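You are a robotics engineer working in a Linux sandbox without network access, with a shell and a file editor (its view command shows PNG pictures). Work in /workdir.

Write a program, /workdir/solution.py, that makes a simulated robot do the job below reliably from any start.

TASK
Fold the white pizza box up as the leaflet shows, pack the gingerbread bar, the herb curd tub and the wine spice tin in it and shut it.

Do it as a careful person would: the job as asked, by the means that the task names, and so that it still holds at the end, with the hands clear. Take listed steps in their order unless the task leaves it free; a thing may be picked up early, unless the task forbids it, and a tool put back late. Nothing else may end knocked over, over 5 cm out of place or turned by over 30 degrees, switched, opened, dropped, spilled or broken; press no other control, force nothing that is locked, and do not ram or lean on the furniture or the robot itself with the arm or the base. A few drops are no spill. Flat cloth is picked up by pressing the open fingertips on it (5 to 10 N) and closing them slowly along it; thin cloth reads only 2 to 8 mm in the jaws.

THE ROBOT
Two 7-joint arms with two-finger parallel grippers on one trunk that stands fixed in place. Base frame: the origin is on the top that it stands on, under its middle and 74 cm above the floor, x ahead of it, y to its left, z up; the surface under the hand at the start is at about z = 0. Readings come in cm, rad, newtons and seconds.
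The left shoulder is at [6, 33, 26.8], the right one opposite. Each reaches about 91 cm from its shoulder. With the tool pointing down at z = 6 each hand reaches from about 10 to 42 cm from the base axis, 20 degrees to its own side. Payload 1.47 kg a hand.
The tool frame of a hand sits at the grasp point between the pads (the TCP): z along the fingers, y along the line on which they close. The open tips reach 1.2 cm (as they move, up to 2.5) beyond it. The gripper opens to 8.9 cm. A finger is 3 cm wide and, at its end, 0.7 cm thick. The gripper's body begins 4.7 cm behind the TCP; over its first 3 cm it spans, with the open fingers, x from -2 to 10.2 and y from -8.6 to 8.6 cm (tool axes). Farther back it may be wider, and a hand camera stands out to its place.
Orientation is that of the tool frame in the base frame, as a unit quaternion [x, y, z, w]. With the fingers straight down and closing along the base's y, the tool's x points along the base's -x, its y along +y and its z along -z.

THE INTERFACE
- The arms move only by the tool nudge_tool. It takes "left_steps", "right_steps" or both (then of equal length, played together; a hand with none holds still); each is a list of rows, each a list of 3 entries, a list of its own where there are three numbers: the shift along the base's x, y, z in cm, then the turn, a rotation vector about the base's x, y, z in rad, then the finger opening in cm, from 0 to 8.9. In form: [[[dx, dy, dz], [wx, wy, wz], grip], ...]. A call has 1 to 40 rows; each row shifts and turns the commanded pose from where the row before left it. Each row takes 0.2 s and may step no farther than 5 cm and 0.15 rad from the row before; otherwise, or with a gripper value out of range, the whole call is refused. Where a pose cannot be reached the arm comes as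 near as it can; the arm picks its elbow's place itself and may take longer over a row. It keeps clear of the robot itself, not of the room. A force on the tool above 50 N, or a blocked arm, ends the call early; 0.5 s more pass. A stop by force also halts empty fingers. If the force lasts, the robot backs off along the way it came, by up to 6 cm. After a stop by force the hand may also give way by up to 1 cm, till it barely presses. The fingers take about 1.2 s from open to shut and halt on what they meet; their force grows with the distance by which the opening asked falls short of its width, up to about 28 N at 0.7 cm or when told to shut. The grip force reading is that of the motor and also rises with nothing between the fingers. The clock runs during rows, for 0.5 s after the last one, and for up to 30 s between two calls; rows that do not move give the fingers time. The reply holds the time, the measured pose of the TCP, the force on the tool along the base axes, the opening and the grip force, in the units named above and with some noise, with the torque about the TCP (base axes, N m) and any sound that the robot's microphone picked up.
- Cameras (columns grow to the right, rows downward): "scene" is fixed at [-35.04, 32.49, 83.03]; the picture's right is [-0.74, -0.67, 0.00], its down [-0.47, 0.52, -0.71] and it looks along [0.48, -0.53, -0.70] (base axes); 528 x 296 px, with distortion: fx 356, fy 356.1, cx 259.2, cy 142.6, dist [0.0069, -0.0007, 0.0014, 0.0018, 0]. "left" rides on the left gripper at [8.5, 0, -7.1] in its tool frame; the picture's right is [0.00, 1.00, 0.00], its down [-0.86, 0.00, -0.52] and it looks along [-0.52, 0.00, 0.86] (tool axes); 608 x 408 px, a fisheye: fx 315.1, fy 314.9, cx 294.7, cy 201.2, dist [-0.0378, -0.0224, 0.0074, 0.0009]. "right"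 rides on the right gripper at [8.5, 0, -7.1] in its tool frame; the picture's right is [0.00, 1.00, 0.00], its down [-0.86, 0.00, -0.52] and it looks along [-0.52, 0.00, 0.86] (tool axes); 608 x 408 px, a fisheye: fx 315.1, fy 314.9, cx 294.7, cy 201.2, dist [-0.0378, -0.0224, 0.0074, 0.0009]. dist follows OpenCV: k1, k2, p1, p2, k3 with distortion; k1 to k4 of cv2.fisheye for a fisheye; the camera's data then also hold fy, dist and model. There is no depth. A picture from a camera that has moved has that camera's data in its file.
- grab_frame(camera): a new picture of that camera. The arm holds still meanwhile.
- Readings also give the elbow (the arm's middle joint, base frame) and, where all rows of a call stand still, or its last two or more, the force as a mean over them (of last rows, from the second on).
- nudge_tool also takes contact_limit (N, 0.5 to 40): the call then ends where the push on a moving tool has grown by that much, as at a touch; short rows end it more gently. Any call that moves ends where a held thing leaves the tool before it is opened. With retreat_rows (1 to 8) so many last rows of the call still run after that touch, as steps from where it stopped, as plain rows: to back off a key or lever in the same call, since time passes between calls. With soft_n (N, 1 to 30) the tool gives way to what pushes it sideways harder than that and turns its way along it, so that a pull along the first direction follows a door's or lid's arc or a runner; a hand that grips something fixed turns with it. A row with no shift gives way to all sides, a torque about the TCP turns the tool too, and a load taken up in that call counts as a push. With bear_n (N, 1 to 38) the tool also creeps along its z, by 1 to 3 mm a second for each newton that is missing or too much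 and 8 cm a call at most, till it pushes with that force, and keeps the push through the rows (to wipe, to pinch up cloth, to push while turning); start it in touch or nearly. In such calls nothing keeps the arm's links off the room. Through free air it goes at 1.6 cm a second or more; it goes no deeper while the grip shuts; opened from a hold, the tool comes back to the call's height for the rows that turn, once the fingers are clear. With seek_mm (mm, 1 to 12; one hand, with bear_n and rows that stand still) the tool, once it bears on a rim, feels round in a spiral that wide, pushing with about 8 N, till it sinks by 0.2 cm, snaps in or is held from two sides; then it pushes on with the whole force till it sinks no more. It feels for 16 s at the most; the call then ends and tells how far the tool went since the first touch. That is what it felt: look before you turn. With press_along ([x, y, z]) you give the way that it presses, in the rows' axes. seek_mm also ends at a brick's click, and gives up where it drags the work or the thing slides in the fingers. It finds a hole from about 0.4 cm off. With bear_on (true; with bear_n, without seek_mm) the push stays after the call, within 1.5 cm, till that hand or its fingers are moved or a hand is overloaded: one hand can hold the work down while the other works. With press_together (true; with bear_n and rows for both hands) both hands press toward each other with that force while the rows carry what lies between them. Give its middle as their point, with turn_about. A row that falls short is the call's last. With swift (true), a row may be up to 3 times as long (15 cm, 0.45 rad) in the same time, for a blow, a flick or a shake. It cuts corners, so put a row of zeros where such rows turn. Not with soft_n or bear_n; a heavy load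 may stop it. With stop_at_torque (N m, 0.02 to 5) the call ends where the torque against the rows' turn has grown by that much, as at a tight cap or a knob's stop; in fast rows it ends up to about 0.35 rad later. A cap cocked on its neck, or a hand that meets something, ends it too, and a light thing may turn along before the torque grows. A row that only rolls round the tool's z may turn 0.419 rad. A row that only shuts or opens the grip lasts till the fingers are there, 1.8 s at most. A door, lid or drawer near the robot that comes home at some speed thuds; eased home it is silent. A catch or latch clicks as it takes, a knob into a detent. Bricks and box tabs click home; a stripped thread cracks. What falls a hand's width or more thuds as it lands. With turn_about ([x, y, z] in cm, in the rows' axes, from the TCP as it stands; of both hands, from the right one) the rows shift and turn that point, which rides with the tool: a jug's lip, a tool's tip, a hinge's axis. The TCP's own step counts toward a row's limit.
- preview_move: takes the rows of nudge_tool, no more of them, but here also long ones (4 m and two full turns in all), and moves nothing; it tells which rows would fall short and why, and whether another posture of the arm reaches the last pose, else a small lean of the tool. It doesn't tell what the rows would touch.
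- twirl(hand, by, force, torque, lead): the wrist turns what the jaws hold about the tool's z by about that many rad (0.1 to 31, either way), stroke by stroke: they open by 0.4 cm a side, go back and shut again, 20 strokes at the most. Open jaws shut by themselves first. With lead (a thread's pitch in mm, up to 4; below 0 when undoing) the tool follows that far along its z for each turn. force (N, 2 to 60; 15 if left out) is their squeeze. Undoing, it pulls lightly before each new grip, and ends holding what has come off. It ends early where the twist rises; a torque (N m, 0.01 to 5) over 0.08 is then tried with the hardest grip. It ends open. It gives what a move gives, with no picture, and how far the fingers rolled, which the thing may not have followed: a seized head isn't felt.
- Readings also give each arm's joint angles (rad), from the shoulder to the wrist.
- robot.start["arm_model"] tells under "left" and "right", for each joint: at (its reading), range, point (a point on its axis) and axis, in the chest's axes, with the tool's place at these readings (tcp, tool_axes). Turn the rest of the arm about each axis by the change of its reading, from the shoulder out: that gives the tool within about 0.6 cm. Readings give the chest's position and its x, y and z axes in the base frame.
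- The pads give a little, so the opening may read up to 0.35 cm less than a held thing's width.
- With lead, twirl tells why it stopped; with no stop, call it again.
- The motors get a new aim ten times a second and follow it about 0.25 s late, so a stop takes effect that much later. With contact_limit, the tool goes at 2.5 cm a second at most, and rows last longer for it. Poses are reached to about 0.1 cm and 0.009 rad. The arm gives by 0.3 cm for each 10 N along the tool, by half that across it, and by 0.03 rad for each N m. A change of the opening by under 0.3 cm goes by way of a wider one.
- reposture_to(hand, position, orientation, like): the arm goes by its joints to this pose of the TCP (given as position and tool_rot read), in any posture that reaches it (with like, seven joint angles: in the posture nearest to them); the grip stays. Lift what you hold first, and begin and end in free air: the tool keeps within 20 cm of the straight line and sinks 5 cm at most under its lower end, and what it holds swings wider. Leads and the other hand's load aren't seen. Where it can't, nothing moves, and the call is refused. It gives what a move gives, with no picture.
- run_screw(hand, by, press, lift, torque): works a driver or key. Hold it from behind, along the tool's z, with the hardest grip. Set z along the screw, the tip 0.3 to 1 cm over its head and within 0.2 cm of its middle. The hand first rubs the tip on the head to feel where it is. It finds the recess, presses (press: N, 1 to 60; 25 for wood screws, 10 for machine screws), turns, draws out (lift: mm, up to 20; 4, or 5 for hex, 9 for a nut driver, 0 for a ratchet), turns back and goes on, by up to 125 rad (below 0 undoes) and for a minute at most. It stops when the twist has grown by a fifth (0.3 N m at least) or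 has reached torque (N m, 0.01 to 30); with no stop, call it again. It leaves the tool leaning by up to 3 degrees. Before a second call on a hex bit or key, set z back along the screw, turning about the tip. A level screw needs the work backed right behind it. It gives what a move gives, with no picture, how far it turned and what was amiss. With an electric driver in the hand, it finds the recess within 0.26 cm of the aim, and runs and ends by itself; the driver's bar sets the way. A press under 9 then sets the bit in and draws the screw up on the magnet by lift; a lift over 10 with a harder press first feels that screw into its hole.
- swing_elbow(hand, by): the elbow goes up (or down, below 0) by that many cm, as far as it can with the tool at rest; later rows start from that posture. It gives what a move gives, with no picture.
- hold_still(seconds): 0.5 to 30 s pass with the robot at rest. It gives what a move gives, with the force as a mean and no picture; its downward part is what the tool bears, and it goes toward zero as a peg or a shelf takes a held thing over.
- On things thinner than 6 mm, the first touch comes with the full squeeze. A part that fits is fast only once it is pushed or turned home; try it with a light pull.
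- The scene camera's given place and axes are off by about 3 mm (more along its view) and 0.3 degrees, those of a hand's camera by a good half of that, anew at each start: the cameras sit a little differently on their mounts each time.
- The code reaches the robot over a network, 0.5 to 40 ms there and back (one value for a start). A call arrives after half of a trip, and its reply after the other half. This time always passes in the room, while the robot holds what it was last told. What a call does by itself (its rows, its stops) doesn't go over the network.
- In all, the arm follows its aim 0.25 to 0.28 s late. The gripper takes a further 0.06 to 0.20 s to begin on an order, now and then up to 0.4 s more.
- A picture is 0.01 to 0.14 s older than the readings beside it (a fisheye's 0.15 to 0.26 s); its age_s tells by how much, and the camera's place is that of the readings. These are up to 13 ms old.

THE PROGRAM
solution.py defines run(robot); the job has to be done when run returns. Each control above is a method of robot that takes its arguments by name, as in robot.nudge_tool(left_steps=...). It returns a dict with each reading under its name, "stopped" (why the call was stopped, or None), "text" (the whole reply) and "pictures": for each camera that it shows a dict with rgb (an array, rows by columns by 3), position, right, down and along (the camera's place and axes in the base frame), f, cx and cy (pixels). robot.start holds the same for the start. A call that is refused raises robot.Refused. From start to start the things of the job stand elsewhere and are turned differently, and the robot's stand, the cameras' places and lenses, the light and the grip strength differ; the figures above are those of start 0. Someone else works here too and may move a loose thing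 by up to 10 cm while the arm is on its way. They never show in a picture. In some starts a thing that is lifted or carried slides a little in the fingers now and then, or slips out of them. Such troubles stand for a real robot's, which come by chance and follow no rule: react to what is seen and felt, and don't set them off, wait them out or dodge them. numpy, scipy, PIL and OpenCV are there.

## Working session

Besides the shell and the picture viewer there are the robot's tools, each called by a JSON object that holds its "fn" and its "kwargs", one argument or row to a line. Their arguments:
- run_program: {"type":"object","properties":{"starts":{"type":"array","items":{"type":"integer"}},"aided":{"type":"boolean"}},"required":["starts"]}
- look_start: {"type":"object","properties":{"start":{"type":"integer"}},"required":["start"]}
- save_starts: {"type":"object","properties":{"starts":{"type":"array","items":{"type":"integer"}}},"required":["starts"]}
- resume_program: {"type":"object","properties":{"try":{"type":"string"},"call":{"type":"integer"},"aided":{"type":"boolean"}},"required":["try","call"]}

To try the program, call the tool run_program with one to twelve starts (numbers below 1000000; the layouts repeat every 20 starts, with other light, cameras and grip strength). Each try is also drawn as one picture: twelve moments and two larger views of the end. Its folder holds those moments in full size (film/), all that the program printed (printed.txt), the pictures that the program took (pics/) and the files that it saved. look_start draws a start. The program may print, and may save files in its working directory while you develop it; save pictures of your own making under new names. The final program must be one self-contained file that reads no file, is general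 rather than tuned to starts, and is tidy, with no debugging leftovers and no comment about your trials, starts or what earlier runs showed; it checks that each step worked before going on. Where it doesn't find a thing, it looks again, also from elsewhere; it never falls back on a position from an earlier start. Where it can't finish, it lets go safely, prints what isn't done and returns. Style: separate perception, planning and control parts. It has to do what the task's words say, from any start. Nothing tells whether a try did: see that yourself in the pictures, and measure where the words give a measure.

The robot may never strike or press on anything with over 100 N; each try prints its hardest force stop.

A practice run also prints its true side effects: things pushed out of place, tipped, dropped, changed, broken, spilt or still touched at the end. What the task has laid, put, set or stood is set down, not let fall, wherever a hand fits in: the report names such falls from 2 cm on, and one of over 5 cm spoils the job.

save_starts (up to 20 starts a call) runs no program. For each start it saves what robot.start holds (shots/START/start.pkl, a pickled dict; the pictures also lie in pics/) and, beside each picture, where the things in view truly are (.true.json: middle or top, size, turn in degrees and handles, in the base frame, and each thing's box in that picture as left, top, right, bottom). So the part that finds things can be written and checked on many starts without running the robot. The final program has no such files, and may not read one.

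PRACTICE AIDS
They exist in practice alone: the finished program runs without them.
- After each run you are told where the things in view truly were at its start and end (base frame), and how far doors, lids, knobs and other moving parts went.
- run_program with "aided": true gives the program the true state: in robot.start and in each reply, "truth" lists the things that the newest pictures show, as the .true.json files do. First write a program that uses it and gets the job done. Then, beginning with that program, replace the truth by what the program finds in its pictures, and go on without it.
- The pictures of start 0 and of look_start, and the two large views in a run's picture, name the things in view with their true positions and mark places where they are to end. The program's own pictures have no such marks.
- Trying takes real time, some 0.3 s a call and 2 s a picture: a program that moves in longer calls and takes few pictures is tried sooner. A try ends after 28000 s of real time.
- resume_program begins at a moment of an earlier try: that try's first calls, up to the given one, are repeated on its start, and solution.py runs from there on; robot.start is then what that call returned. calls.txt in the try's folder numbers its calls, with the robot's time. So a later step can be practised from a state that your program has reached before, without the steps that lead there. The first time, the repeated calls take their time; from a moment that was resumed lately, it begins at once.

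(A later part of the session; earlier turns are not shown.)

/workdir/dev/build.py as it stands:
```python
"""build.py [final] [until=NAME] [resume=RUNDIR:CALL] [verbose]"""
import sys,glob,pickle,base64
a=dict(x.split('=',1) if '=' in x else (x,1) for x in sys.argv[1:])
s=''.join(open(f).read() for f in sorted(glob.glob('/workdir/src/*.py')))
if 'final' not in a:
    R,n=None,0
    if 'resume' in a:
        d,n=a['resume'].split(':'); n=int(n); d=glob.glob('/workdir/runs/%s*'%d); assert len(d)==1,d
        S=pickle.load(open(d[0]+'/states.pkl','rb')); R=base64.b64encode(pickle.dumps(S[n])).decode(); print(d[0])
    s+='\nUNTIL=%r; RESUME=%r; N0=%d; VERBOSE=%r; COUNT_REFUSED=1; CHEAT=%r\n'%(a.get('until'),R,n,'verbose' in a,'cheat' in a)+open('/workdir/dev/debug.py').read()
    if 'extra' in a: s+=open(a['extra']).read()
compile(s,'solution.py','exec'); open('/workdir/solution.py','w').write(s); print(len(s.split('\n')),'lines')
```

```bash
cd /workdir && head -42 runs/087_start316/all.txt | sed 's/FW=.*IW=[0-9]*//; s/LS=.*RBE=[0-9]*//' | cut -c1-190
```

```text
>>> == lower the lid with its wings inside t1474
>>>   slide R:SideGrip to [ 22.  14. 180.] c0.2+14.1 
#825 1498 rep L(-6.18 5.83 36.44) w0.00 F(-0 0 -1) q[ 0.4 -0.9  0.   2.3  0.1  1.7  2. ]  
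#826 1503 rep R(8.09 0.02 8.16) w0.00 F(-1 -0 0) q[ 1.3  0.   0.   2.4  0.   0.7 -1.5]  
#827 1504 nud R(8.09 0.02 8.14) w3.48 F(-1 0 1)  
#828 1506 hol  
#832 1509 nud R(8.17 -0.09 2.11) w3.48 F(1 -0 0)  
#833 1511 nud R(8.10 0.01 2.11) w0.26 F(2 -1 -0)  
#834 1514 nud R(2.84 -3.14 2.14) w0.26 F(1 -0 0)  
#835 1516 nud R(7.98 0.02 2.23) w3.00 F(-1 0 0)  
#836 1517 nud R(8.14 0.09 9.25) w3.00 F(-0 -0 -1)  
#837 1520 rep R(-11.23 27.83 42.39) w3.00 F(1 1 -0) q[-0.  -0.6 -0.   2.2  0.8  1.7 -1.5]  
#838 1521 nud R(-3.42 27.82 32.62) w0.00 F(-1 -0 0)  
#839 1523 rep L(-5.15 -15.01 36.06) w0.00 F(-1 -1 0) q[-0.5 -0.5  0.   2.2  0.5  2.1  2.7]  
#840 1524 hol  
>>>   saw [ 22.2  13.8 180.2]
>>>   cast R:WingPeg L:WingPeg c12.4 
#844 1531 rep L(12.30 18.71 16.36) w0.00 F(-1 0 0) q[ 1.4 -0.3  0.1  2.4 -0.1  1.  -1.6]  
#845 1533 rep R(-12.27 18.74 16.22) w0.00 F(-0 0 1) q[ 0.7  0.1  0.1  2.1 -0.   1.3 -2.3]  
#846 1534 hol  
>>>   confirm [ 0.  -0.5 -2. ] q0.31
#850 1538 nud L(12.38 18.60 11.42) w0.00 F(-0 1 0) R(-12.27 18.85 11.25) w0.00 F(-1 0 -0)  
#851 1540 nud L(8.59 18.72 11.41) w0.00 F(0 -0 -1) R(-8.60 18.87 11.28) w0.00 F(-0 -0 0)  
#852 1542 nud L(8.60 9.86 14.76) w0.00 F(1 1 -0) R(-8.62 9.82 14.56) w0.00 F(-0 0 0)  
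#853 1543 nud L(8.72 1.31 13.64) w0.00 F(-1 -0 1) R(-8.43 1.21 13.51) w0.00 F(0 -1 -1)  
#854 1544 nud L(8.55 -5.04 10.65) w0.00 F(1 -0 -0) R(-8.74 -4.92 10.46) w0.00 F(0 0 -0)  
#855 1546 nud L(8.54 -7.50 8.55) w0.00 F(0 0 0) R(-8.59 -7.57 8.28) w0.00 F(1 1 -0)  
#856 1547 nud L(8.61 -8.16 6.24) w0.00 F(-0 0 1) R(-8.56 -8.26 6.04) w0.00 F(-1 -0 -1)  
#857 1549 nud L(11.33 -8.27 6.21) w0.00 F(-0 1 -0) R(-11.19 -8.18 6.01) w0.00 F(-0 -1 0)  
#858 1550 nud L(11.01 -8.30 13.23) w0.00 F(-0 -1 1) R(-11.18 -8.18 13.05) w0.00 F(-0 0 -0)  
#859 1552 rep R(-5.04 11.73 34.19) w0.00 F(-0 -1 -1) q[ 0.7 -0.3  0.   2.   0.5  1.4 -2.6]  
#860 1556 rep L(-0.05 -20.47 32.31) w0.00 F(-1 -1 1) q[-0.9 -0.7 -0.1  2.4  0.5  2.1 -2.4]  
#861 1557 hol  
>>>   saw [ 22.4  13.9 179.5] BW=27 Ld=12 F=62
>>> == lower the lid with its wings inside t1557
>>>   cast R:WingPeg L:WingPeg c60.9 
>>> !! Could not lower the lid with its wings inside, as there is no room for it.
#865 1563 rep L(-1.45 1.34 34.46) w0.00 F(-1 0 -0) q[ 0.5 -0.7 -0.   2.3  0.3  1.6 -2.6]  
#866 1565 rep R(-3.35 28.91 32.45) w0.00 F(0 -0 0) q[-0.2 -0.9  0.   2.6  0.8  1.7 -1.7]  
#867 1566 hol  
>>>   saw [ 22.2  14.  180.2]
>>> NOT felt right
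```

View /workdir/runs/087_start316/film.png

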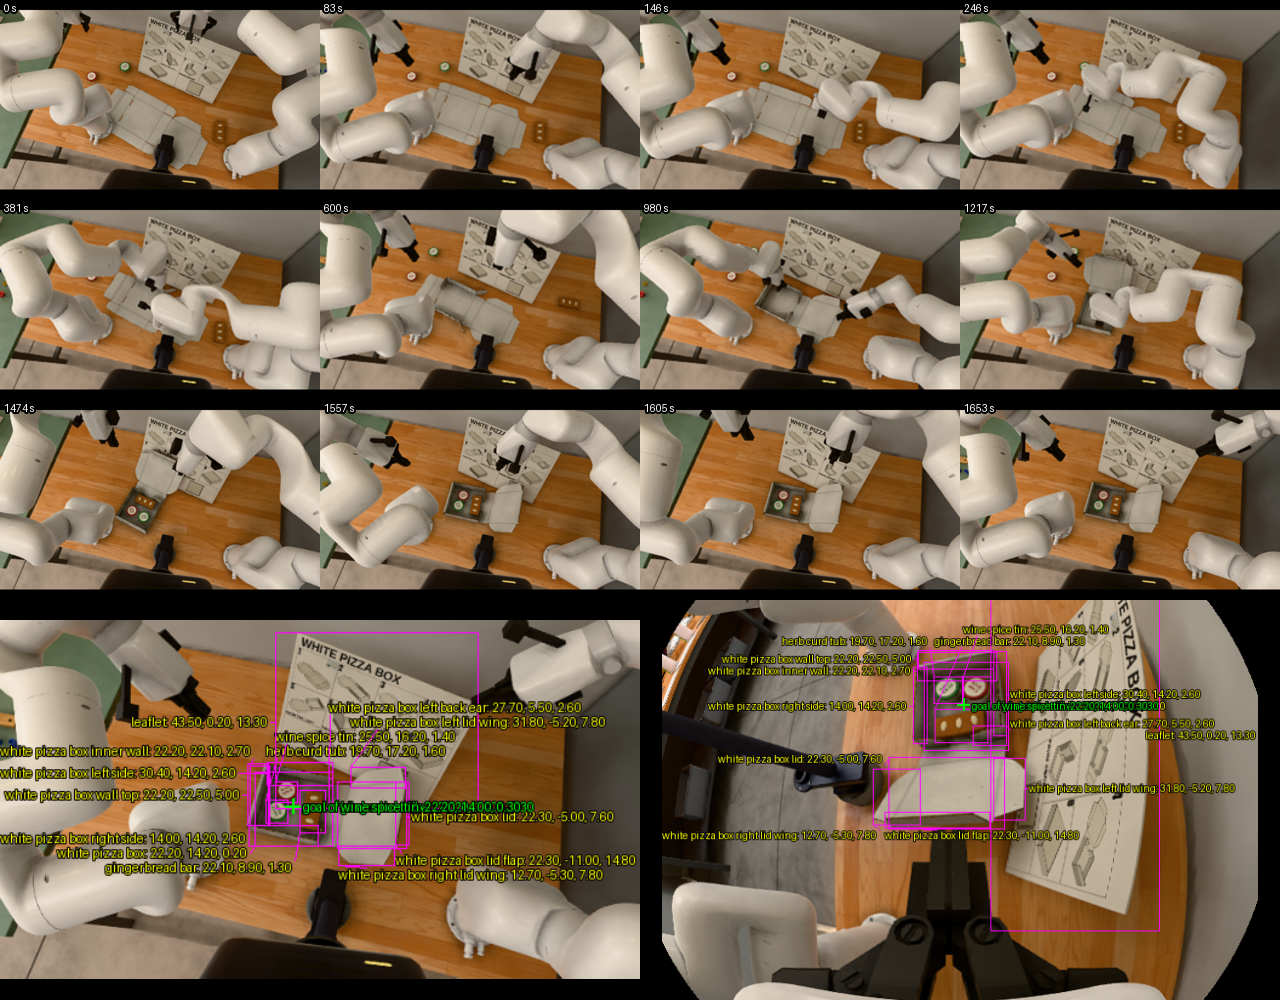

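```bash
cd /workdir && python3 dev/build.py final && awk 'length>120' solution.py | head -3; cp solution.py tmp/final_v4.py
```

```text
2833 lines
```

{"fn": "run_program", "kwargs": {
  "starts": [336,356,320,321,324,325,329,331,333,338,335,376]
}}

```text
start 336: the program ran to its end; ended at 1761 s after 957 calls; force stops 0; side effects: none; picture: runs/088_start336/film.png
truly, at the start (base frame, cm): white pizza box middle [14.2, 15.1, 0.2], turned 163.0 degrees; gingerbread bar middle [16.2, -23.5, 1.0], turned 6.0 degrees; white pizza box inside top [14.2, 14.9, 0.3], turned 163.0 degrees; herb curd tub middle [38.8, 29.7, 1.3], turned -42.0 degrees; wine spice tin middle [29.7, 45.0, 1.1], turned 87.0 degrees; leaflet middle [43.5, 0.2, 13.3], turned -103.0 degrees; white pizza box left side middle [24.3, 12.0, 0.2], turned to 0.0 degrees (shut 90.0, open 0.0); white pizza box left front ear middle [27.6, 22.7, 0.2], turned to -0.0 degrees (shut 90.0, open 0.0); white pizza box left back ear middle [21.1, 1.4, 0.2], turned to 0.0 degrees (shut 90.0, open 0.0); white pizza box inner wall middle [19.0, 30.8, 0.2], turned to 0.0 degrees (shut 90.0, open 0.0); white pizza box wall top middle [18.2, 28.3, 0.2], turned to -0.0 degrees (shut 90.0, open 0.0); white pizza box front wall middle [17.4, 25.7, 0.2], turned to -0.0 degrees (shut 90.0, open 0.0); white pizza box left lid wing middle [17.0, -8.7, 0.2], turned to 0.0 degrees (shut 90.0, open 0.0); white pizza box back wall middle [11.0, 4.5, 0.2], turned to -0.0 degrees (shut 90.0, open 0.0)
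truly, at the end (base frame, cm): white pizza box left lid wing middle [20.2, 21.8, 3.8], turned to 87.7 degrees (shut 90.0, open 0.0); white pizza box left side middle [20.1, 22.2, 2.6], turned to 89.5 degrees (shut 90.0, open 0.0); white pizza box lid flap middle [8.7, 18.2, 5.1], turned to 43.7 degrees (shut 90.0, open 0.0); white pizza box lid middle [17.6, 14.4, 5.6], turned to 87.7 degrees (shut 90.0, open 0.0); white pizza box right lid wing middle [14.1, 7.5, 3.8], turned to 87.8 degrees (shut 90.0, open 0.0); leaflet middle [43.6, -0.1, 13.3], turned -103.0 degrees; white pizza box right side middle [13.7, 7.2, 2.6], turned to 89.9 degrees (shut 90.0, open 0.0); white pizza box back wall middle [25.0, 11.3, 2.6], turned to 87.4 degrees (shut 90.0, open 0.0)
truly, parts that move: white pizza box left side turns from 90 (shut) to 0 (open) degrees: 0 at the start, 0 to 161.2 on the way, 89.5 at the end; white pizza box left front ear turns from 90 (shut) to 0 (open) degrees: -0 at the start, -78.9 to 163.4 on the way, 89.6 at the end; white pizza box left back ear turns from 90 (shut) to 0 (open) degrees: 0 at the start, -78.8 to 159.1 on the way, 89.4 at the end; white pizza box inner wall turns from 90 (shut) to 0 (open) degrees: 0 at the start, 0 to 108.1 on the way, 97.2 at the end; white pizza box wall top turns from 90 (shut) to 0 (open) degrees: -0 at the start, -0 to 96.9 on the way, 81.9 at the end; white pizza box front wall turns from 90 (shut) to 0 (open) degrees: -0 at the start, -0 to 90.5 on the way, 89.5 at the end; white pizza box left lid wing turns from 90 (shut) to 0 (open) degrees: 0 at the start, 0 to 124.5 on the way, 87.7 at the end; white pizza box back wall turns from 90 (shut) to 0 (open) degrees: -0 at the start, -2.7 to 90.5 on the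 way, 87.4 at the end
Could not pack the gingerbread bar, as the box has been moved.
Could not pack the gingerbread bar, as there is no free way for the right hand.
Could not pack the herb curd tub, as the herb curd tub has been moved.

start 356: the program ran to its end; ended at 1763 s after 965 calls; force stops 1, the hardest at 50 N; side effects: none; picture: runs/088_start356/film.png
truly, at the start (base frame, cm): white pizza box middle [14.2, 15.1, 0.2], turned 163.0 degrees; gingerbread bar middle [16.2, -23.5, 1.0], turned 6.0 degrees; white pizza box inside top [14.2, 14.9, 0.3], turned 163.0 degrees; herb curd tub middle [38.8, 29.8, 1.3], turned -42.0 degrees; wine spice tin middle [29.6, 45.1, 1.1], turned 87.0 degrees; leaflet middle [43.5, 0.2, 13.3], turned -103.0 degrees; white pizza box left side middle [24.3, 12.0, 0.2], turned to 0.0 degrees (shut 90.0, open 0.0); white pizza box left back ear middle [21.1, 1.4, 0.2], turned to 0.0 degrees (shut 90.0, open 0.0); white pizza box left front ear middle [27.6, 22.7, 0.2], turned to -0.0 degrees (shut 90.0, open 0.0); white pizza box left lid wing middle [17.0, -8.7, 0.2], turned to 0.0 degrees (shut 90.0, open 0.0); white pizza box back wall middle [11.0, 4.5, 0.2], turned to -0.0 degrees (shut 90.0, open 0.0); white pizza box front wall middle [17.4, 25.7, 0.2], turned to -0.0 degrees (shut 90.0, open 0.0); white pizza box inner wall middle [19.0, 30.9, 0.2], turned to 0.0 degrees (shut 90.0, open 0.0); white pizza box wall top middle [18.2, 28.3, 0.2], turned to -0.0 degrees (shut 90.0, open 0.0); white pizza box lid middle [7.9, -5.6, 0.2], turned to 0.0 degrees (shut 90.0, open 0.0); white pizza box right side middle [4.1, 18.1, 0.2], turned to 0.0 degrees (shut 90.0, open 0.0)
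truly, at the end (base frame, cm): white pizza box wall top middle [23.1, 15.4, 5.0], turned to 82.5 degrees (shut 90.0, open 0.0); white pizza box lid flap middle [23.1, 14.6, 3.3], turned to 88.3 degrees (shut 90.0, open 0.0); white pizza box front wall middle [23.0, 15.8, 2.6], turned to 89.4 degrees (shut 90.0, open 0.0); leaflet middle [43.5, 0.2, 13.3], turned -103.0 degrees; white pizza box inner wall middle [23.1, 15.0, 2.7], turned to 96.6 degrees (shut 90.0, open 0.0); white pizza box back wall middle [23.2, -1.7, 2.6], turned to 87.6 degrees (shut 90.0, open 0.0); white pizza box lid middle [23.1, 6.4, 5.1], turned to 91.2 degrees (shut 90.0, open 0.0); white pizza box right lid wing middle [15.4, 6.7, 3.3], turned to 88.0 degrees (shut 90.0, open 0.0); white pizza box left side middle [31.3, 7.1, 2.6], turned to 89.1 degrees (shut 90.0, open 0.0); white pizza box right side middle [15.0, 7.0, 2.6], turned to 90.7 degrees (shut 90.0, open 0.0)
truly, parts that move: white pizza box left side turns from 90 (shut) to 0 (open) degrees: 0 at the start, 0 to 160.6 on the way, 89.1 at the end; white pizza box left back ear turns from 90 (shut) to 0 (open) degrees: 0 at the start, -77 to 161.4 on the way, 89.4 at the end; white pizza box left front ear turns from 90 (shut) to 0 (open) degrees: -0 at the start, -77.1 to 166.6 on the way, 89.6 at the end; white pizza box left lid wing turns from 90 (shut) to 0 (open) degrees: 0 at the start, 0 to 124.3 on the way, 87.4 at the end; white pizza box back wall turns from 90 (shut) to 0 (open) degrees: -0 at the start, -5 to 90.4 on the way, 87.6 at the end; white pizza box front wall turns from 90 (shut) to 0 (open) degrees: -0 at the start, -0 to 90.6 on the way, 89.4 at the end; white pizza box inner wall turns from 90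 (shut) to 0 (open) degrees: 0 at the start, 0 to 107.8 on the way, 96.6 at the end; white pizza box wall top turns from 90 (shut) to 0 (open) degrees: -0 at the start, -0 to 97.1 on the way, 82.5 at the end
Could not fold in the right front ear, as the fingers did not close on the wine spice tin.
Could not fold in the right wing, as the box has been moved.
Could not lower the lid with its wings inside, as stopped in row 4 (right hand): the force on the tool passed its limit at 50 N (the readings are from after the stop); the commanded pose is now the measured one.

start 320: the program ran to its end; ended at 1359 s after 786 calls; force stops 1, the hardest at 53 N; side effects: none; picture: runs/088_start320/film.png
truly, at the start (base frame, cm): white pizza box middle [21.6, -17.9, 0.2], turned -179.0 degrees; gingerbread bar middle [10.4, -58.5, 1.0], turned 172.0 degrees; white pizza box inside top [21.6, -18.1, 0.3], turned -179.0 degrees; herb curd tub middle [17.3, 21.0, 1.3], turned 82.0 degrees; wine spice tin middle [40.4, 10.4, 1.1], turned -72.0 degrees; leaflet middle [48.0, -22.8, 13.3], turned -86.0 degrees; white pizza box left front ear middle [31.9, -6.5, 0.2], turned to -0.0 degrees (shut 90.0, open 0.0); white pizza box left side middle [32.2, -17.7, 0.2], turned to 0.0 degrees (shut 90.0, open 0.0); white pizza box left lid wing middle [31.7, -39.7, 0.2], turned to 0.0 degrees (shut 90.0, open 0.0); white pizza box lid flap middle [22.3, -49.6, 0.2], turned to 0.0 degrees (shut 90.0, open 0.0); white pizza box lid middle [22.1, -39.6, 0.2], turned to 0.0 degrees (shut 90.0, open 0.0); white pizza box inner wall middle [21.2, -1.4, 0.2], turned to 0.0 degrees (shut 90.0, open 0.0); white pizza box wall top middle [21.3, -4.1, 0.2], turned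 to -0.0 degrees (shut 90.0, open 0.0); white pizza box front wall middle [21.3, -6.9, 0.2], turned to -0.0 degrees (shut 90.0, open 0.0); white pizza box left back ear middle [32.4, -28.7, 0.2], turned to 0.0 degrees (shut 90.0, open 0.0); white pizza box right lid wing middle [12.5, -40.1, 0.2], turned to 0.0 degrees (shut 90.0, open 0.0)
truly, at the end (base frame, cm): white pizza box wall top middle [25.9, 8.6, 5.0], turned to 83.5 degrees (shut 90.0, open 0.0); white pizza box lid middle [26.6, -0.4, 5.1], turned to 91.5 degrees (shut 90.0, open 0.0); white pizza box lid flap middle [26.0, 7.8, 3.2], turned to 88.1 degrees (shut 90.0, open 0.0); white pizza box back wall middle [27.3, -8.4, 2.6], turned to 87.7 degrees (shut 90.0, open 0.0); white pizza box inner wall middle [25.9, 8.2, 2.7], turned to 95.6 degrees (shut 90.0, open 0.0); white pizza box front wall middle [25.9, 8.9, 2.6], turned to 89.4 degrees (shut 90.0, open 0.0); white pizza box right lid wing middle [18.9, -0.7, 3.2], turned to 87.6 degrees (shut 90.0, open 0.0); leaflet middle [48.0, -22.8, 13.3], turned -86.0 degrees; white pizza box right side middle [18.4, -0.4, 2.6], turned to 89.1 degrees (shut 90.0, open 0.0); white pizza box left side middle [34.7, 1.0, 2.6], turned to 89.8 degrees (shut 90.0, open 0.0)
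truly, parts that move: white pizza box left front ear turns from 90 (shut) to 0 (open) degrees: -0 at the start, -77.9 to 161.2 on the way, 89.6 at the end; white pizza box left side turns from 90 (shut) to 0 (open) degrees: 0 at the start, 0 to 160.8 on the way, 89.8 at the end; white pizza box left lid wing turns from 90 (shut) to 0 (open) degrees: 0 at the start, 0 to 124.7 on the way, 87.8 at the end; white pizza box lid flap turns from 90 (shut) to 0 (open) degrees: 0 at the start, -9.1 to 125.5 on the way, 88.1 at the end; white pizza box lid turns from 90 (shut) to 0 (open) degrees: 0 at the start, -2.6 to 91.5 on the way, 91.5 at the end; white pizza box inner wall turns from 90 (shut) to 0 (open) degrees: 0 at the start, 0 to 105.7 on the way, 95.6 at the end; white pizza box wall top turns from 90 (shut) to 0 (open) degrees: -0 at the start, -0 to 97.1 on the way, 83.5 at the end; white pizza box front wall turns from 90 (shut) to 0 (open) degrees: -0 at the start, -0 to 90.1 on the way, 89.4 at the end
Could not raise the back wall and the lid, as stopped in row 3 (left hand): the force on the tool passed its limit at 53 N (the readings are from after the stop); the commanded pose is now the measured one.

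start 321: the program ran to its end; ended at 1463 s after 858 calls; force stops 0; side effects: none; picture: runs/088_start321/film.png
truly, at the start (base frame, cm): white pizza box middle [16.6, -8.4, 0.2], turned -174.0 degrees; gingerbread bar middle [33.4, -47.8, 1.0], turned 51.0 degrees; white pizza box inside top [16.7, -8.6, 0.3], turned -174.0 degrees; herb curd tub middle [19.0, 18.1, 1.3], turned 158.0 degrees; wine spice tin middle [33.4, 19.9, 1.1], turned -19.0 degrees; leaflet middle [49.8, -11.4, 13.3], turned -93.0 degrees; white pizza box left lid wing middle [28.4, -29.2, 0.2], turned to 0.0 degrees (shut 90.0, open 0.0); white pizza box left front ear middle [26.0, 3.9, 0.2], turned to -0.0 degrees (shut 90.0, open 0.0); white pizza box left side middle [27.1, -7.3, 0.2], turned to 0.0 degrees (shut 90.0, open 0.0); white pizza box left back ear middle [28.3, -18.3, 0.2], turned to 0.0 degrees (shut 90.0, open 0.0); white pizza box lid flap middle [19.9, -39.9, 0.2], turned to 0.0 degrees (shut 90.0, open 0.0); white pizza box wall top middle [15.2, 5.4, 0.2], turned to -0.0 degrees (shut 90.0, open 0.0); white pizza box front wall middle [15.5, 2.6, 0.2], turned to -0.0 degrees (shut 90.0, open 0.0); white pizza box inner wall middle [14.9, 8.0, 0.2], turned to 0.0 degrees (shut 90.0, open 0.0); white pizza box lid middle [18.9, -29.9, 0.2], turned to 0.0 degrees (shut 90.0, open 0.0)
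truly, at the end (base frame, cm): white pizza box wall top middle [28.4, 11.0, 5.0], turned to 82.3 degrees (shut 90.0, open 0.0); white pizza box front wall middle [28.4, 11.4, 2.6], turned to 89.4 degrees (shut 90.0, open 0.0); white pizza box lid flap middle [28.4, 10.3, 3.0], turned to 89.4 degrees (shut 90.0, open 0.0); white pizza box inner wall middle [28.4, 10.6, 2.7], turned to 96.7 degrees (shut 90.0, open 0.0); white pizza box lid middle [28.3, 2.1, 5.0], turned to 90.6 degrees (shut 90.0, open 0.0); white pizza box back wall middle [28.2, -6.0, 2.6], turned to 89.3 degrees (shut 90.0, open 0.0); leaflet middle [49.8, -11.4, 13.3], turned -93.0 degrees; white pizza box right lid wing middle [20.5, 2.6, 3.1], turned to 87.6 degrees (shut 90.0, open 0.0); white pizza box right side middle [20.1, 2.8, 2.6], turned to 89.1 degrees (shut 90.0, open 0.0); white pizza box left side middle [36.4, 2.6, 2.6], turned to 89.7 degrees (shut 90.0, open 0.0)
truly, parts that move: white pizza box left lid wing turns from 90 (shut) to 0 (open) degrees: 0 at the start, 0 to 124.5 on the way, 87.7 at the end; white pizza box left front ear turns from 90 (shut) to 0 (open) degrees: -0 at the start, -78.8 to 160.3 on the way, 89.6 at the end; white pizza box left side turns from 90 (shut) to 0 (open) degrees: 0 at the start, 0 to 161.4 on the way, 89.7 at the end; white pizza box left back ear turns from 90 (shut) to 0 (open) degrees: 0 at the start, -78.9 to 156.8 on the way, 89.5 at the end; white pizza box lid flap turns from 90 (shut) to 0 (open) degrees: 0 at the start, -9.5 to 127.5 on the way, 89.4 at the end; white pizza box wall top turns from 90 (shut) to 0 (open) degrees: -0 at the start, -0 to 97.4 on the way, 82.3 at the end; white pizza box front wall turns from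 90 (shut) to 0 (open) degrees: -0 at the start, -0 to 90.6 on the way, 89.4 at the end; white pizza box inner wall turns from 90 (shut) to 0 (open) degrees: 0 at the start, 0 to 108 on the way, 96.7 at the end
Could not lift the right side, as the finger does not find the edge of the card.
Could not lift the right side, as the finger does not find the edge of the card.

start 324: the program ran to its end; ended at 1202 s after 662 calls; force stops 0; side effects: none; picture: runs/088_start324/film.png
truly, at the start (base frame, cm): white pizza box middle [13.2, -13.2, 0.2], turned 178.0 degrees; gingerbread bar middle [29.8, -64.7, 1.0], turned 64.0 degrees; white pizza box inside top [13.1, -13.4, 0.3], turned 178.0 degrees; herb curd tub middle [1.7, 12.2, 1.3], turned -158.0 degrees; leaflet middle [43.6, -30.7, 13.3], turned -108.0 degrees; white pizza box left front ear middle [24.1, -2.3, 0.2], turned to -0.0 degrees (shut 90.0, open 0.0); white pizza box left side middle [23.7, -13.6, 0.2], turned to 0.0 degrees (shut 90.0, open 0.0); white pizza box left lid wing middle [21.9, -35.5, 0.2], turned to 0.0 degrees (shut 90.0, open 0.0); white pizza box left back ear middle [23.3, -24.6, 0.2], turned to 0.0 degrees (shut 90.0, open 0.0); white pizza box front wall middle [13.5, -2.1, 0.2], turned to -0.0 degrees (shut 90.0, open 0.0); white pizza box wall top middle [13.6, 0.6, 0.2], turned to -0.0 degrees (shut 90.0, open 0.0); white pizza box inner wall middle [13.7, 3.3, 0.2], turned to 0.0 degrees (shut 90.0, open 0.0); white pizza box lid flap middle [12.0, -44.9, 0.2], turned to 0.0 degrees (shut 90.0, open 0.0); white pizza box lid middle [12.4, -34.8, 0.2], turned to 0.0 degrees (shut 90.0, open 0.0); white pizza box back wall middle [12.8, -24.3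, 0.2], turned to -0.0 degrees (shut 90.0, open 0.0)
truly, at the end (base frame, cm): white pizza box lid middle [33.5, 7.5, 5.0], turned to 91.2 degrees (shut 90.0, open 0.0); white pizza box left lid wing middle [31.3, 14.9, 3.2], turned to 87.8 degrees (shut 90.0, open 0.0); white pizza box right lid wing middle [35.1, -0.2, 3.2], turned to 87.6 degrees (shut 90.0, open 0.0); white pizza box wall top middle [24.8, 5.3, 5.0], turned to 81.7 degrees (shut 90.0, open 0.0); white pizza box right side middle [34.9, -0.6, 2.6], turned to 89.1 degrees (shut 90.0, open 0.0); white pizza box left side middle [30.9, 15.2, 2.6], turned to 89.9 degrees (shut 90.0, open 0.0); white pizza box lid flap middle [25.6, 5.5, 3.1], turned to 88.5 degrees (shut 90.0, open 0.0); white pizza box inner wall middle [25.2, 5.4, 2.7], turned to 97.3 degrees (shut 90.0, open 0.0); white pizza box front wall middle [24.5, 5.2, 2.6], turned to 89.5 degrees (shut 90.0, open 0.0); white pizza box back wall middle [41.4, 9.4, 2.6], turned to 88.2 degrees (shut 90.0, open 0.0); leaflet middle [43.6, -30.7, 13.3], turned -108.0 degrees
truly, parts that move: white pizza box left front ear turns from 90 (shut) to 0 (open) degrees: -0 at the start, -78.8 to 163.3 on the way, 89.6 at the end; white pizza box left side turns from 90 (shut) to 0 (open) degrees: 0 at the start, 0 to 161.1 on the way, 89.9 at the end; white pizza box left lid wing turns from 90 (shut) to 0 (open) degrees: 0 at the start, 0 to 123.9 on the way, 87.8 at the end; white pizza box left back ear turns from 90 (shut) to 0 (open) degrees: 0 at the start, -78.9 to 163.3 on the way, 89.4 at the end; white pizza box front wall turns from 90 (shut) to 0 (open) degrees: -0 at the start, -0 to 90.6 on the way, 89.5 at the end; white pizza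 box wall top turns from 90 (shut) to 0 (open) degrees: -0 at the start, -0.2 to 97.3 on the way, 81.7 at the end; white pizza box inner wall turns from 90 (shut) to 0 (open) degrees: 0 at the start, -0.4 to 108.5 on the way, 97.3 at the end; white pizza box lid flap turns from 90 (shut) to 0 (open) degrees: 0 at the start, -9.2 to 130.7 on the way, 88.5 at the end

start 325: the program ran to its end; ended at 1242 s after 708 calls; force stops 0; side effects: none; picture: runs/088_start325/film.png
truly, at the start (base frame, cm): white pizza box middle [20.0, -6.4, 0.2], turned 177.0 degrees; gingerbread bar middle [27.7, -54.2, 1.0], turned -88.0 degrees; white pizza box inside top [20.0, -6.5, 0.3], turned 177.0 degrees; herb curd tub middle [-0.4, 14.7, 1.3], turned 71.0 degrees; wine spice tin middle [19.2, 34.8, 1.1], turned 53.0 degrees; leaflet middle [44.9, -22.3, 13.3], turned -83.0 degrees; white pizza box left back ear middle [30.0, -17.9, 0.2], turned to 0.0 degrees (shut 90.0, open 0.0); white pizza box left lid wing middle [28.4, -28.8, 0.2], turned to 0.0 degrees (shut 90.0, open 0.0); white pizza box left front ear middle [31.2, 4.3, 0.2], turned to 0.0 degrees (shut 90.0, open 0.0); white pizza box left side middle [30.6, -6.9, 0.2], turned to -0.0 degrees (shut 90.0, open 0.0); white pizza box back wall middle [19.4, -17.4, 0.2], turned to -0.0 degrees (shut 90.0, open 0.0); white pizza box lid middle [18.9, -27.9, 0.2], turned to -0.0 degrees (shut 90.0, open 0.0); white pizza box inner wall middle [20.9, 10.1, 0.2], turned to 0.0 degrees (shut 90.0, open 0.0); white pizza box wall top middle [20.8, 7.4, 0.2], turned to 0.0 degrees (shut 90.0, open 0.0); white pizza box front wall middle [20.6, 4.7, 0.2], turned to 0.0 degrees (shut 90.0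, open 0.0); white pizza box lid flap middle [18.3, -38.0, 0.2], turned to 0.0 degrees (shut 90.0, open 0.0)
truly, at the end (base frame, cm): white pizza box lid middle [34.0, 19.5, 5.1], turned to 90.8 degrees (shut 90.0, open 0.0); white pizza box right lid wing middle [35.5, 11.9, 3.3], turned to 87.6 degrees (shut 90.0, open 0.0); white pizza box left lid wing middle [31.7, 26.9, 3.3], turned to 87.8 degrees (shut 90.0, open 0.0); white pizza box wall top middle [25.2, 17.3, 5.0], turned to 81.3 degrees (shut 90.0, open 0.0); white pizza box right side middle [35.4, 11.4, 2.6], turned to 89.2 degrees (shut 90.0, open 0.0); white pizza box left side middle [31.3, 27.2, 2.6], turned to 89.7 degrees (shut 90.0, open 0.0); white pizza box lid flap middle [26.0, 17.5, 3.3], turned to 88.8 degrees (shut 90.0, open 0.0); white pizza box inner wall middle [25.6, 17.3, 2.7], turned to 97.7 degrees (shut 90.0, open 0.0); white pizza box back wall middle [41.8, 21.5, 2.6], turned to 88.1 degrees (shut 90.0, open 0.0); white pizza box front wall middle [24.9, 17.2, 2.6], turned to 89.5 degrees (shut 90.0, open 0.0); leaflet middle [45.4, -22.4, 13.3], turned -85.0 degrees
truly, parts that move: white pizza box left back ear turns from 90 (shut) to 0 (open) degrees: 0 at the start, -78.8 to 159 on the way, 89.4 at the end; white pizza box left lid wing turns from 90 (shut) to 0 (open) degrees: 0 at the start, 0 to 125.7 on the way, 87.8 at the end; white pizza box left front ear turns from 90 (shut) to 0 (open) degrees: 0 at the start, -78.8 to 166.2 on the way, 89.6 at the end; white pizza box left side turns from 90 (shut) to 0 (open) degrees: -0 at the start, -0 to 161.2 on the way, 89.7 at the end; white pizza box back wall turns from 90 (shut) to 0 (open) degrees: -0 at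 the start, -0.2 to 90.5 on the way, 88.1 at the end; white pizza box lid turns from 90 (shut) to 0 (open) degrees: -0 at the start, -1.5 to 90.8 on the way, 90.8 at the end; white pizza box inner wall turns from 90 (shut) to 0 (open) degrees: 0 at the start, 0 to 107.7 on the way, 97.7 at the end; white pizza box wall top turns from 90 (shut) to 0 (open) degrees: 0 at the start, 0 to 97.3 on the way, 81.3 at the end

start 329: the program ran to its end; ended at 1368 s after 756 calls; force stops 0; side effects: none; picture: runs/088_start329/film.png
truly, at the start (base frame, cm): white pizza box middle [15.9, -10.3, 0.2], turned -172.0 degrees; gingerbread bar middle [3.0, -48.8, 1.0], turned -140.0 degrees; white pizza box inside top [15.9, -10.5, 0.3], turned -172.0 degrees; herb curd tub middle [0.4, 10.0, 1.3], turned 58.0 degrees; wine spice tin middle [19.6, 19.0, 1.1], turned 92.0 degrees; leaflet middle [42.3, -13.8, 13.3], turned -91.0 degrees; white pizza box left side middle [26.3, -8.9, 0.2], turned to 0.0 degrees (shut 90.0, open 0.0); white pizza box left front ear middle [24.9, 2.2, 0.2], turned to -0.0 degrees (shut 90.0, open 0.0); white pizza box left back ear middle [27.8, -19.8, 0.2], turned to 0.0 degrees (shut 90.0, open 0.0); white pizza box front wall middle [14.4, 0.7, 0.2], turned to -0.0 degrees (shut 90.0, open 0.0); white pizza box wall top middle [14.1, 3.4, 0.2], turned to -0.0 degrees (shut 90.0, open 0.0); white pizza box inner wall middle [13.7, 6.1, 0.2], turned to 0.0 degrees (shut 90.0, open 0.0); white pizza box lid flap middle [20.0, -41.7, 0.2], turned to 0.0 degrees (shut 90.0, open 0.0); white pizza box back wall middle [17.3, -21.3, 0.2], turned to -0.0 degrees (shut 90.0, open 0.0); white pizza box left lid wing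 middle [28.2, -30.8, 0.2], turned to 0.0 degrees (shut 90.0, open 0.0); white pizza box lid middle [18.7, -31.7, 0.2], turned to 0.0 degrees (shut 90.0, open 0.0)
truly, at the end (base frame, cm): white pizza box inside top [31.4, 22.2, 0.3], turned -62.0 degrees; white pizza box wall top middle [23.8, 18.2, 5.0], turned to 81.3 degrees (shut 90.0, open 0.0); white pizza box lid middle [31.8, 22.4, 5.1], turned to 90.9 degrees (shut 90.0, open 0.0); white pizza box right lid wing middle [35.1, 15.4, 3.2], turned to 87.8 degrees (shut 90.0, open 0.0); white pizza box left lid wing middle [27.9, 29.1, 3.2], turned to 87.8 degrees (shut 90.0, open 0.0); white pizza box right side middle [35.0, 14.9, 2.6], turned to 89.7 degrees (shut 90.0, open 0.0); white pizza box left side middle [27.4, 29.3, 2.6], turned to 89.9 degrees (shut 90.0, open 0.0); white pizza box lid flap middle [24.5, 18.6, 3.2], turned to 88.8 degrees (shut 90.0, open 0.0); white pizza box inner wall middle [24.2, 18.4, 2.7], turned to 97.8 degrees (shut 90.0, open 0.0); white pizza box front wall middle [23.5, 18.1, 2.6], turned to 89.5 degrees (shut 90.0, open 0.0); white pizza box back wall middle [39.0, 26.2, 2.6], turned to 88.3 degrees (shut 90.0, open 0.0); leaflet middle [42.3, -13.8, 13.3], turned -91.0 degrees
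truly, parts that move: white pizza box left side turns from 90 (shut) to 0 (open) degrees: 0 at the start, 0 to 161.3 on the way, 89.9 at the end; white pizza box left front ear turns from 90 (shut) to 0 (open) degrees: -0 at the start, -78.9 to 162.2 on the way, 89.6 at the end; white pizza box left back ear turns from 90 (shut) to 0 (open) degrees: 0 at the start, -78.8 to 158.4 on the way, 89.5 at the end; white pizza box front wall turns from 90 (shut) to 0 (open) degrees: -0 at the start, -0 to 90.3 on the way, 89.5 at the end; white pizza box wall top turns from 90 (shut) to 0 (open) degrees: -0 at the start, -0 to 97.3 on the way, 81.3 at the end; white pizza box inner wall turns from 90 (shut) to 0 (open) degrees: 0 at the start, 0 to 108.2 on the way, 97.8 at the end; white pizza box lid flap turns from 90 (shut) to 0 (open) degrees: 0 at the start, -9.4 to 129.2 on the way, 88.8 at the end; white pizza box back wall turns from 90 (shut) to 0 (open) degrees: -0 at the start, -5.2 to 90.5 on the way, 88.3 at the end

start 331: the program ran to its end; ended at 1196 s after 678 calls; force stops 0; side effects: none; picture: runs/088_start331/film.png
truly, at the start (base frame, cm): white pizza box middle [18.3, -12.9, 0.2], turned 165.0 degrees; gingerbread bar middle [13.7, -58.9, 1.0], turned 37.0 degrees; white pizza box inside top [18.2, -13.1, 0.3], turned 165.0 degrees; herb curd tub middle [24.3, 19.4, 1.3], turned 50.0 degrees; wine spice tin middle [7.1, 9.4, 1.1], turned 8.0 degrees; leaflet middle [45.9, -15.6, 13.3], turned -98.0 degrees; white pizza box left front ear middle [31.4, -4.7, 0.2], turned to -0.0 degrees (shut 90.0, open 0.0); white pizza box left side middle [28.5, -15.6, 0.2], turned to 0.0 degrees (shut 90.0, open 0.0); white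 pizza box wall top middle [21.8, 0.4, 0.2], turned to -0.0 degrees (shut 90.0, open 0.0); white pizza box front wall middle [21.1, -2.2, 0.2], turned to -0.0 degrees (shut 90.0, open 0.0); white pizza box inner wall middle [22.5, 3.0, 0.2], turned to 0.0 degrees (shut 90.0, open 0.0); white pizza box left lid wing middle [22.0, -36.6, 0.2], turned to 0.0 degrees (shut 90.0, open 0.0); white pizza box left back ear middle [25.7, -26.3, 0.2], turned to 0.0 degrees (shut 90.0, open 0.0); white pizza box lid flap middle [10.2, -43.6, 0.2], turned to 0.0 degrees (shut 90.0, open 0.0); white pizza box lid middle [12.8, -33.9, 0.2], turned to 0.0 degrees (shut 90.0, open 0.0); white pizza box back wall middle [15.5, -23.6, 0.2], turned to -0.0 degrees (shut 90.0, open 0.0)
truly, at the end (base frame, cm): white pizza box wall top middle [26.1, 9.6, 5.0], turned to 81.7 degrees (shut 90.0, open 0.0); white pizza box lid flap middle [26.2, 8.9, 3.2], turned to 90.2 degrees (shut 90.0, open 0.0); white pizza box front wall middle [26.1, 9.9, 2.6], turned to 89.5 degrees (shut 90.0, open 0.0); white pizza box inner wall middle [26.2, 9.2, 2.7], turned to 97.3 degrees (shut 90.0, open 0.0); white pizza box lid middle [26.6, 0.7, 5.0], turned to 89.8 degrees (shut 90.0, open 0.0); leaflet middle [45.9, -15.6, 13.3], turned -98.0 degrees; white pizza box back wall middle [27.0, -7.4, 2.6], turned to 89.6 degrees (shut 90.0, open 0.0); white pizza box left side middle [34.7, 1.7, 2.6], turned to 89.6 degrees (shut 90.0, open 0.0); white pizza box right side middle [18.4, 0.8, 2.6], turned to 90.3 degrees (shut 90.0, open 0.0)
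truly, parts that move: white pizza box left front ear turns from 90 (shut) to 0 (open) degrees: -0 at the start, -78.8 to 168.9 on the way, 89.6 at the end; white pizza box left side turns from 90 (shut) to 0 (open) degrees: 0 at the start, 0 to 161.5 on the way, 89.6 at the end; white pizza box wall top turns from 90 (shut) to 0 (open) degrees: -0 at the start, -0 to 97.3 on the way, 81.7 at the end; white pizza box front wall turns from 90 (shut) to 0 (open) degrees: -0 at the start, -0 to 90 on the way, 89.5 at the end; white pizza box inner wall turns from 90 (shut) to 0 (open) degrees: 0 at the start, 0 to 108.5 on the way, 97.3 at the end; white pizza box left lid wing turns from 90 (shut) to 0 (open) degrees: 0 at the start, 0 to 126 on the way, 87.7 at the end; white pizza box left back ear turns from 90 (shut) to 0 (open) degrees: 0 at the start, -78.9 to 161.6 on the way, 89.5 at the end; white pizza box lid flap turns from 90 (shut) to 0 (open) degrees: 0 at the start, -8.9 to 128.7 on the way, 90.2 at the end

start 333: the program ran to its end; ended at 1154 s after 651 calls; force stops 0; side effects: none; picture: runs/088_start333/film.png
truly, at the start (base frame, cm): white pizza box middle [19.1, 12.8, 0.2], turned -179.0 degrees; gingerbread bar middle [31.0, -40.8, 1.0], turned -171.0 degrees; white pizza box inside top [19.1, 12.7, 0.3], turned -179.0 degrees; herb curd tub middle [17.6, 39.6, 1.3], turned 80.0 degrees; wine spice tin middle [44.2, 27.9, 1.1], turned -83.0 degrees; leaflet middle [46.5, -6.1, 13.3], turned -85.0 degrees; white pizza box left front ear middle [29.4, 24.3, 0.2], turned to -0.0 degrees (shut 90.0, open 0.0); white pizza box left back ear middle [29.9, 2.1, 0.2], turned to 0.0 degrees (shut 90.0, open 0.0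); white pizza box inner wall middle [18.7, 29.3, 0.2], turned to 0.0 degrees (shut 90.0, open 0.0); white pizza box wall top middle [18.7, 26.6, 0.2], turned to -0.0 degrees (shut 90.0, open 0.0); white pizza box front wall middle [18.8, 23.9, 0.2], turned to -0.0 degrees (shut 90.0, open 0.0); white pizza box left side middle [29.7, 13.1, 0.2], turned to 0.0 degrees (shut 90.0, open 0.0); white pizza box left lid wing middle [29.2, -8.9, 0.2], turned to 0.0 degrees (shut 90.0, open 0.0); white pizza box back wall middle [19.4, 1.8, 0.2], turned to -0.0 degrees (shut 90.0, open 0.0); white pizza box right front ear middle [8.3, 23.8, 0.2], turned to -0.0 degrees (shut 90.0, open 0.0); white pizza box lid middle [19.7, -8.8, 0.2], turned to 0.0 degrees (shut 90.0, open 0.0)
truly, at the end (base frame, cm): white pizza box wall top middle [24.8, 19.6, 5.0], turned to 83.0 degrees (shut 90.0, open 0.0); white pizza box lid flap middle [24.8, 18.9, 3.2], turned to 90.1 degrees (shut 90.0, open 0.0); white pizza box front wall middle [24.8, 20.0, 2.6], turned to 89.4 degrees (shut 90.0, open 0.0); white pizza box inner wall middle [24.8, 19.2, 2.7], turned to 96.1 degrees (shut 90.0, open 0.0); white pizza box lid middle [24.8, 10.7, 5.0], turned to 89.9 degrees (shut 90.0, open 0.0); white pizza box back wall middle [24.7, 2.6, 2.6], turned to 89.5 degrees (shut 90.0, open 0.0); leaflet middle [46.5, -6.1, 13.3], turned -85.0 degrees; white pizza box right lid wing middle [17.0, 11.1, 3.2], turned to 87.6 degrees (shut 90.0, open 0.0); white pizza box right side middle [16.6, 11.4, 2.6], turned to 89.2 degrees (shut 90.0, open 0.0); white pizza box left side middle [32.9, 11.2, 2.6], turned to 89.5 degrees (shut 90.0, open 0.0)
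truly, parts that move: white pizza box left front ear turns from 90 (shut) to 0 (open) degrees: -0 at the start, -78.9 to 160 on the way, 89.6 at the end; white pizza box left back ear turns from 90 (shut) to 0 (open) degrees: 0 at the start, -78.9 to 160.6 on the way, 89.5 at the end; white pizza box inner wall turns from 90 (shut) to 0 (open) degrees: 0 at the start, 0 to 108.5 on the way, 96.1 at the end; white pizza box wall top turns from 90 (shut) to 0 (open) degrees: -0 at the start, -0 to 96.9 on the way, 83 at the end; white pizza box front wall turns from 90 (shut) to 0 (open) degrees: -0 at the start, -0 to 89.9 on the way, 89.4 at the end; white pizza box left side turns from 90 (shut) to 0 (open) degrees: 0 at the start, 0 to 161.3 on the way, 89.5 at the end; white pizza box left lid wing turns from 90 (shut) to 0 (open) degrees: 0 at the start, 0 to 125.9 on the way, 87.6 at the end; white pizza box back wall turns from 90 (shut) to 0 (open) degrees: -0 at the start, -2.7 to 90.5 on the way, 89.5 at the end

start 338: the program ran to its end; ended at 1192 s after 699 calls; force stops 0; side effects: none; picture: runs/088_start338/film.png
truly, at the start (base frame, cm): white pizza box middle [20.0, 7.0, 0.2], turned 174.0 degrees; gingerbread bar middle [37.7, -39.9, 1.0], turned 103.0 degrees; white pizza box inside top [20.0, 6.9, 0.3], turned 174.0 degrees; herb curd tub middle [28.0, 43.2, 1.3], turned 167.0 degrees; wine spice tin middle [23.1, 32.3, 1.1], turned -30.0 degrees; leaflet middle [45.4, -3.9, 13.3], turned -84.0 degrees; white pizza box left side middle [30.6, 6.0, 0.2], turned to 0.0 degrees (shut 90.0, open 0.0); white pizza box left back ear middle [29.5, -4.9, 0.2], turned to 0.0 degrees (shut 90.0, open 0.0); white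 pizza box left front ear middle [31.6, 17.2, 0.2], turned to -0.0 degrees (shut 90.0, open 0.0); white pizza box left lid wing middle [27.4, -15.7, 0.2], turned to 0.0 degrees (shut 90.0, open 0.0); white pizza box back wall middle [19.0, -4.0, 0.2], turned to -0.0 degrees (shut 90.0, open 0.0); white pizza box inner wall middle [21.6, 23.5, 0.2], turned to 0.0 degrees (shut 90.0, open 0.0)
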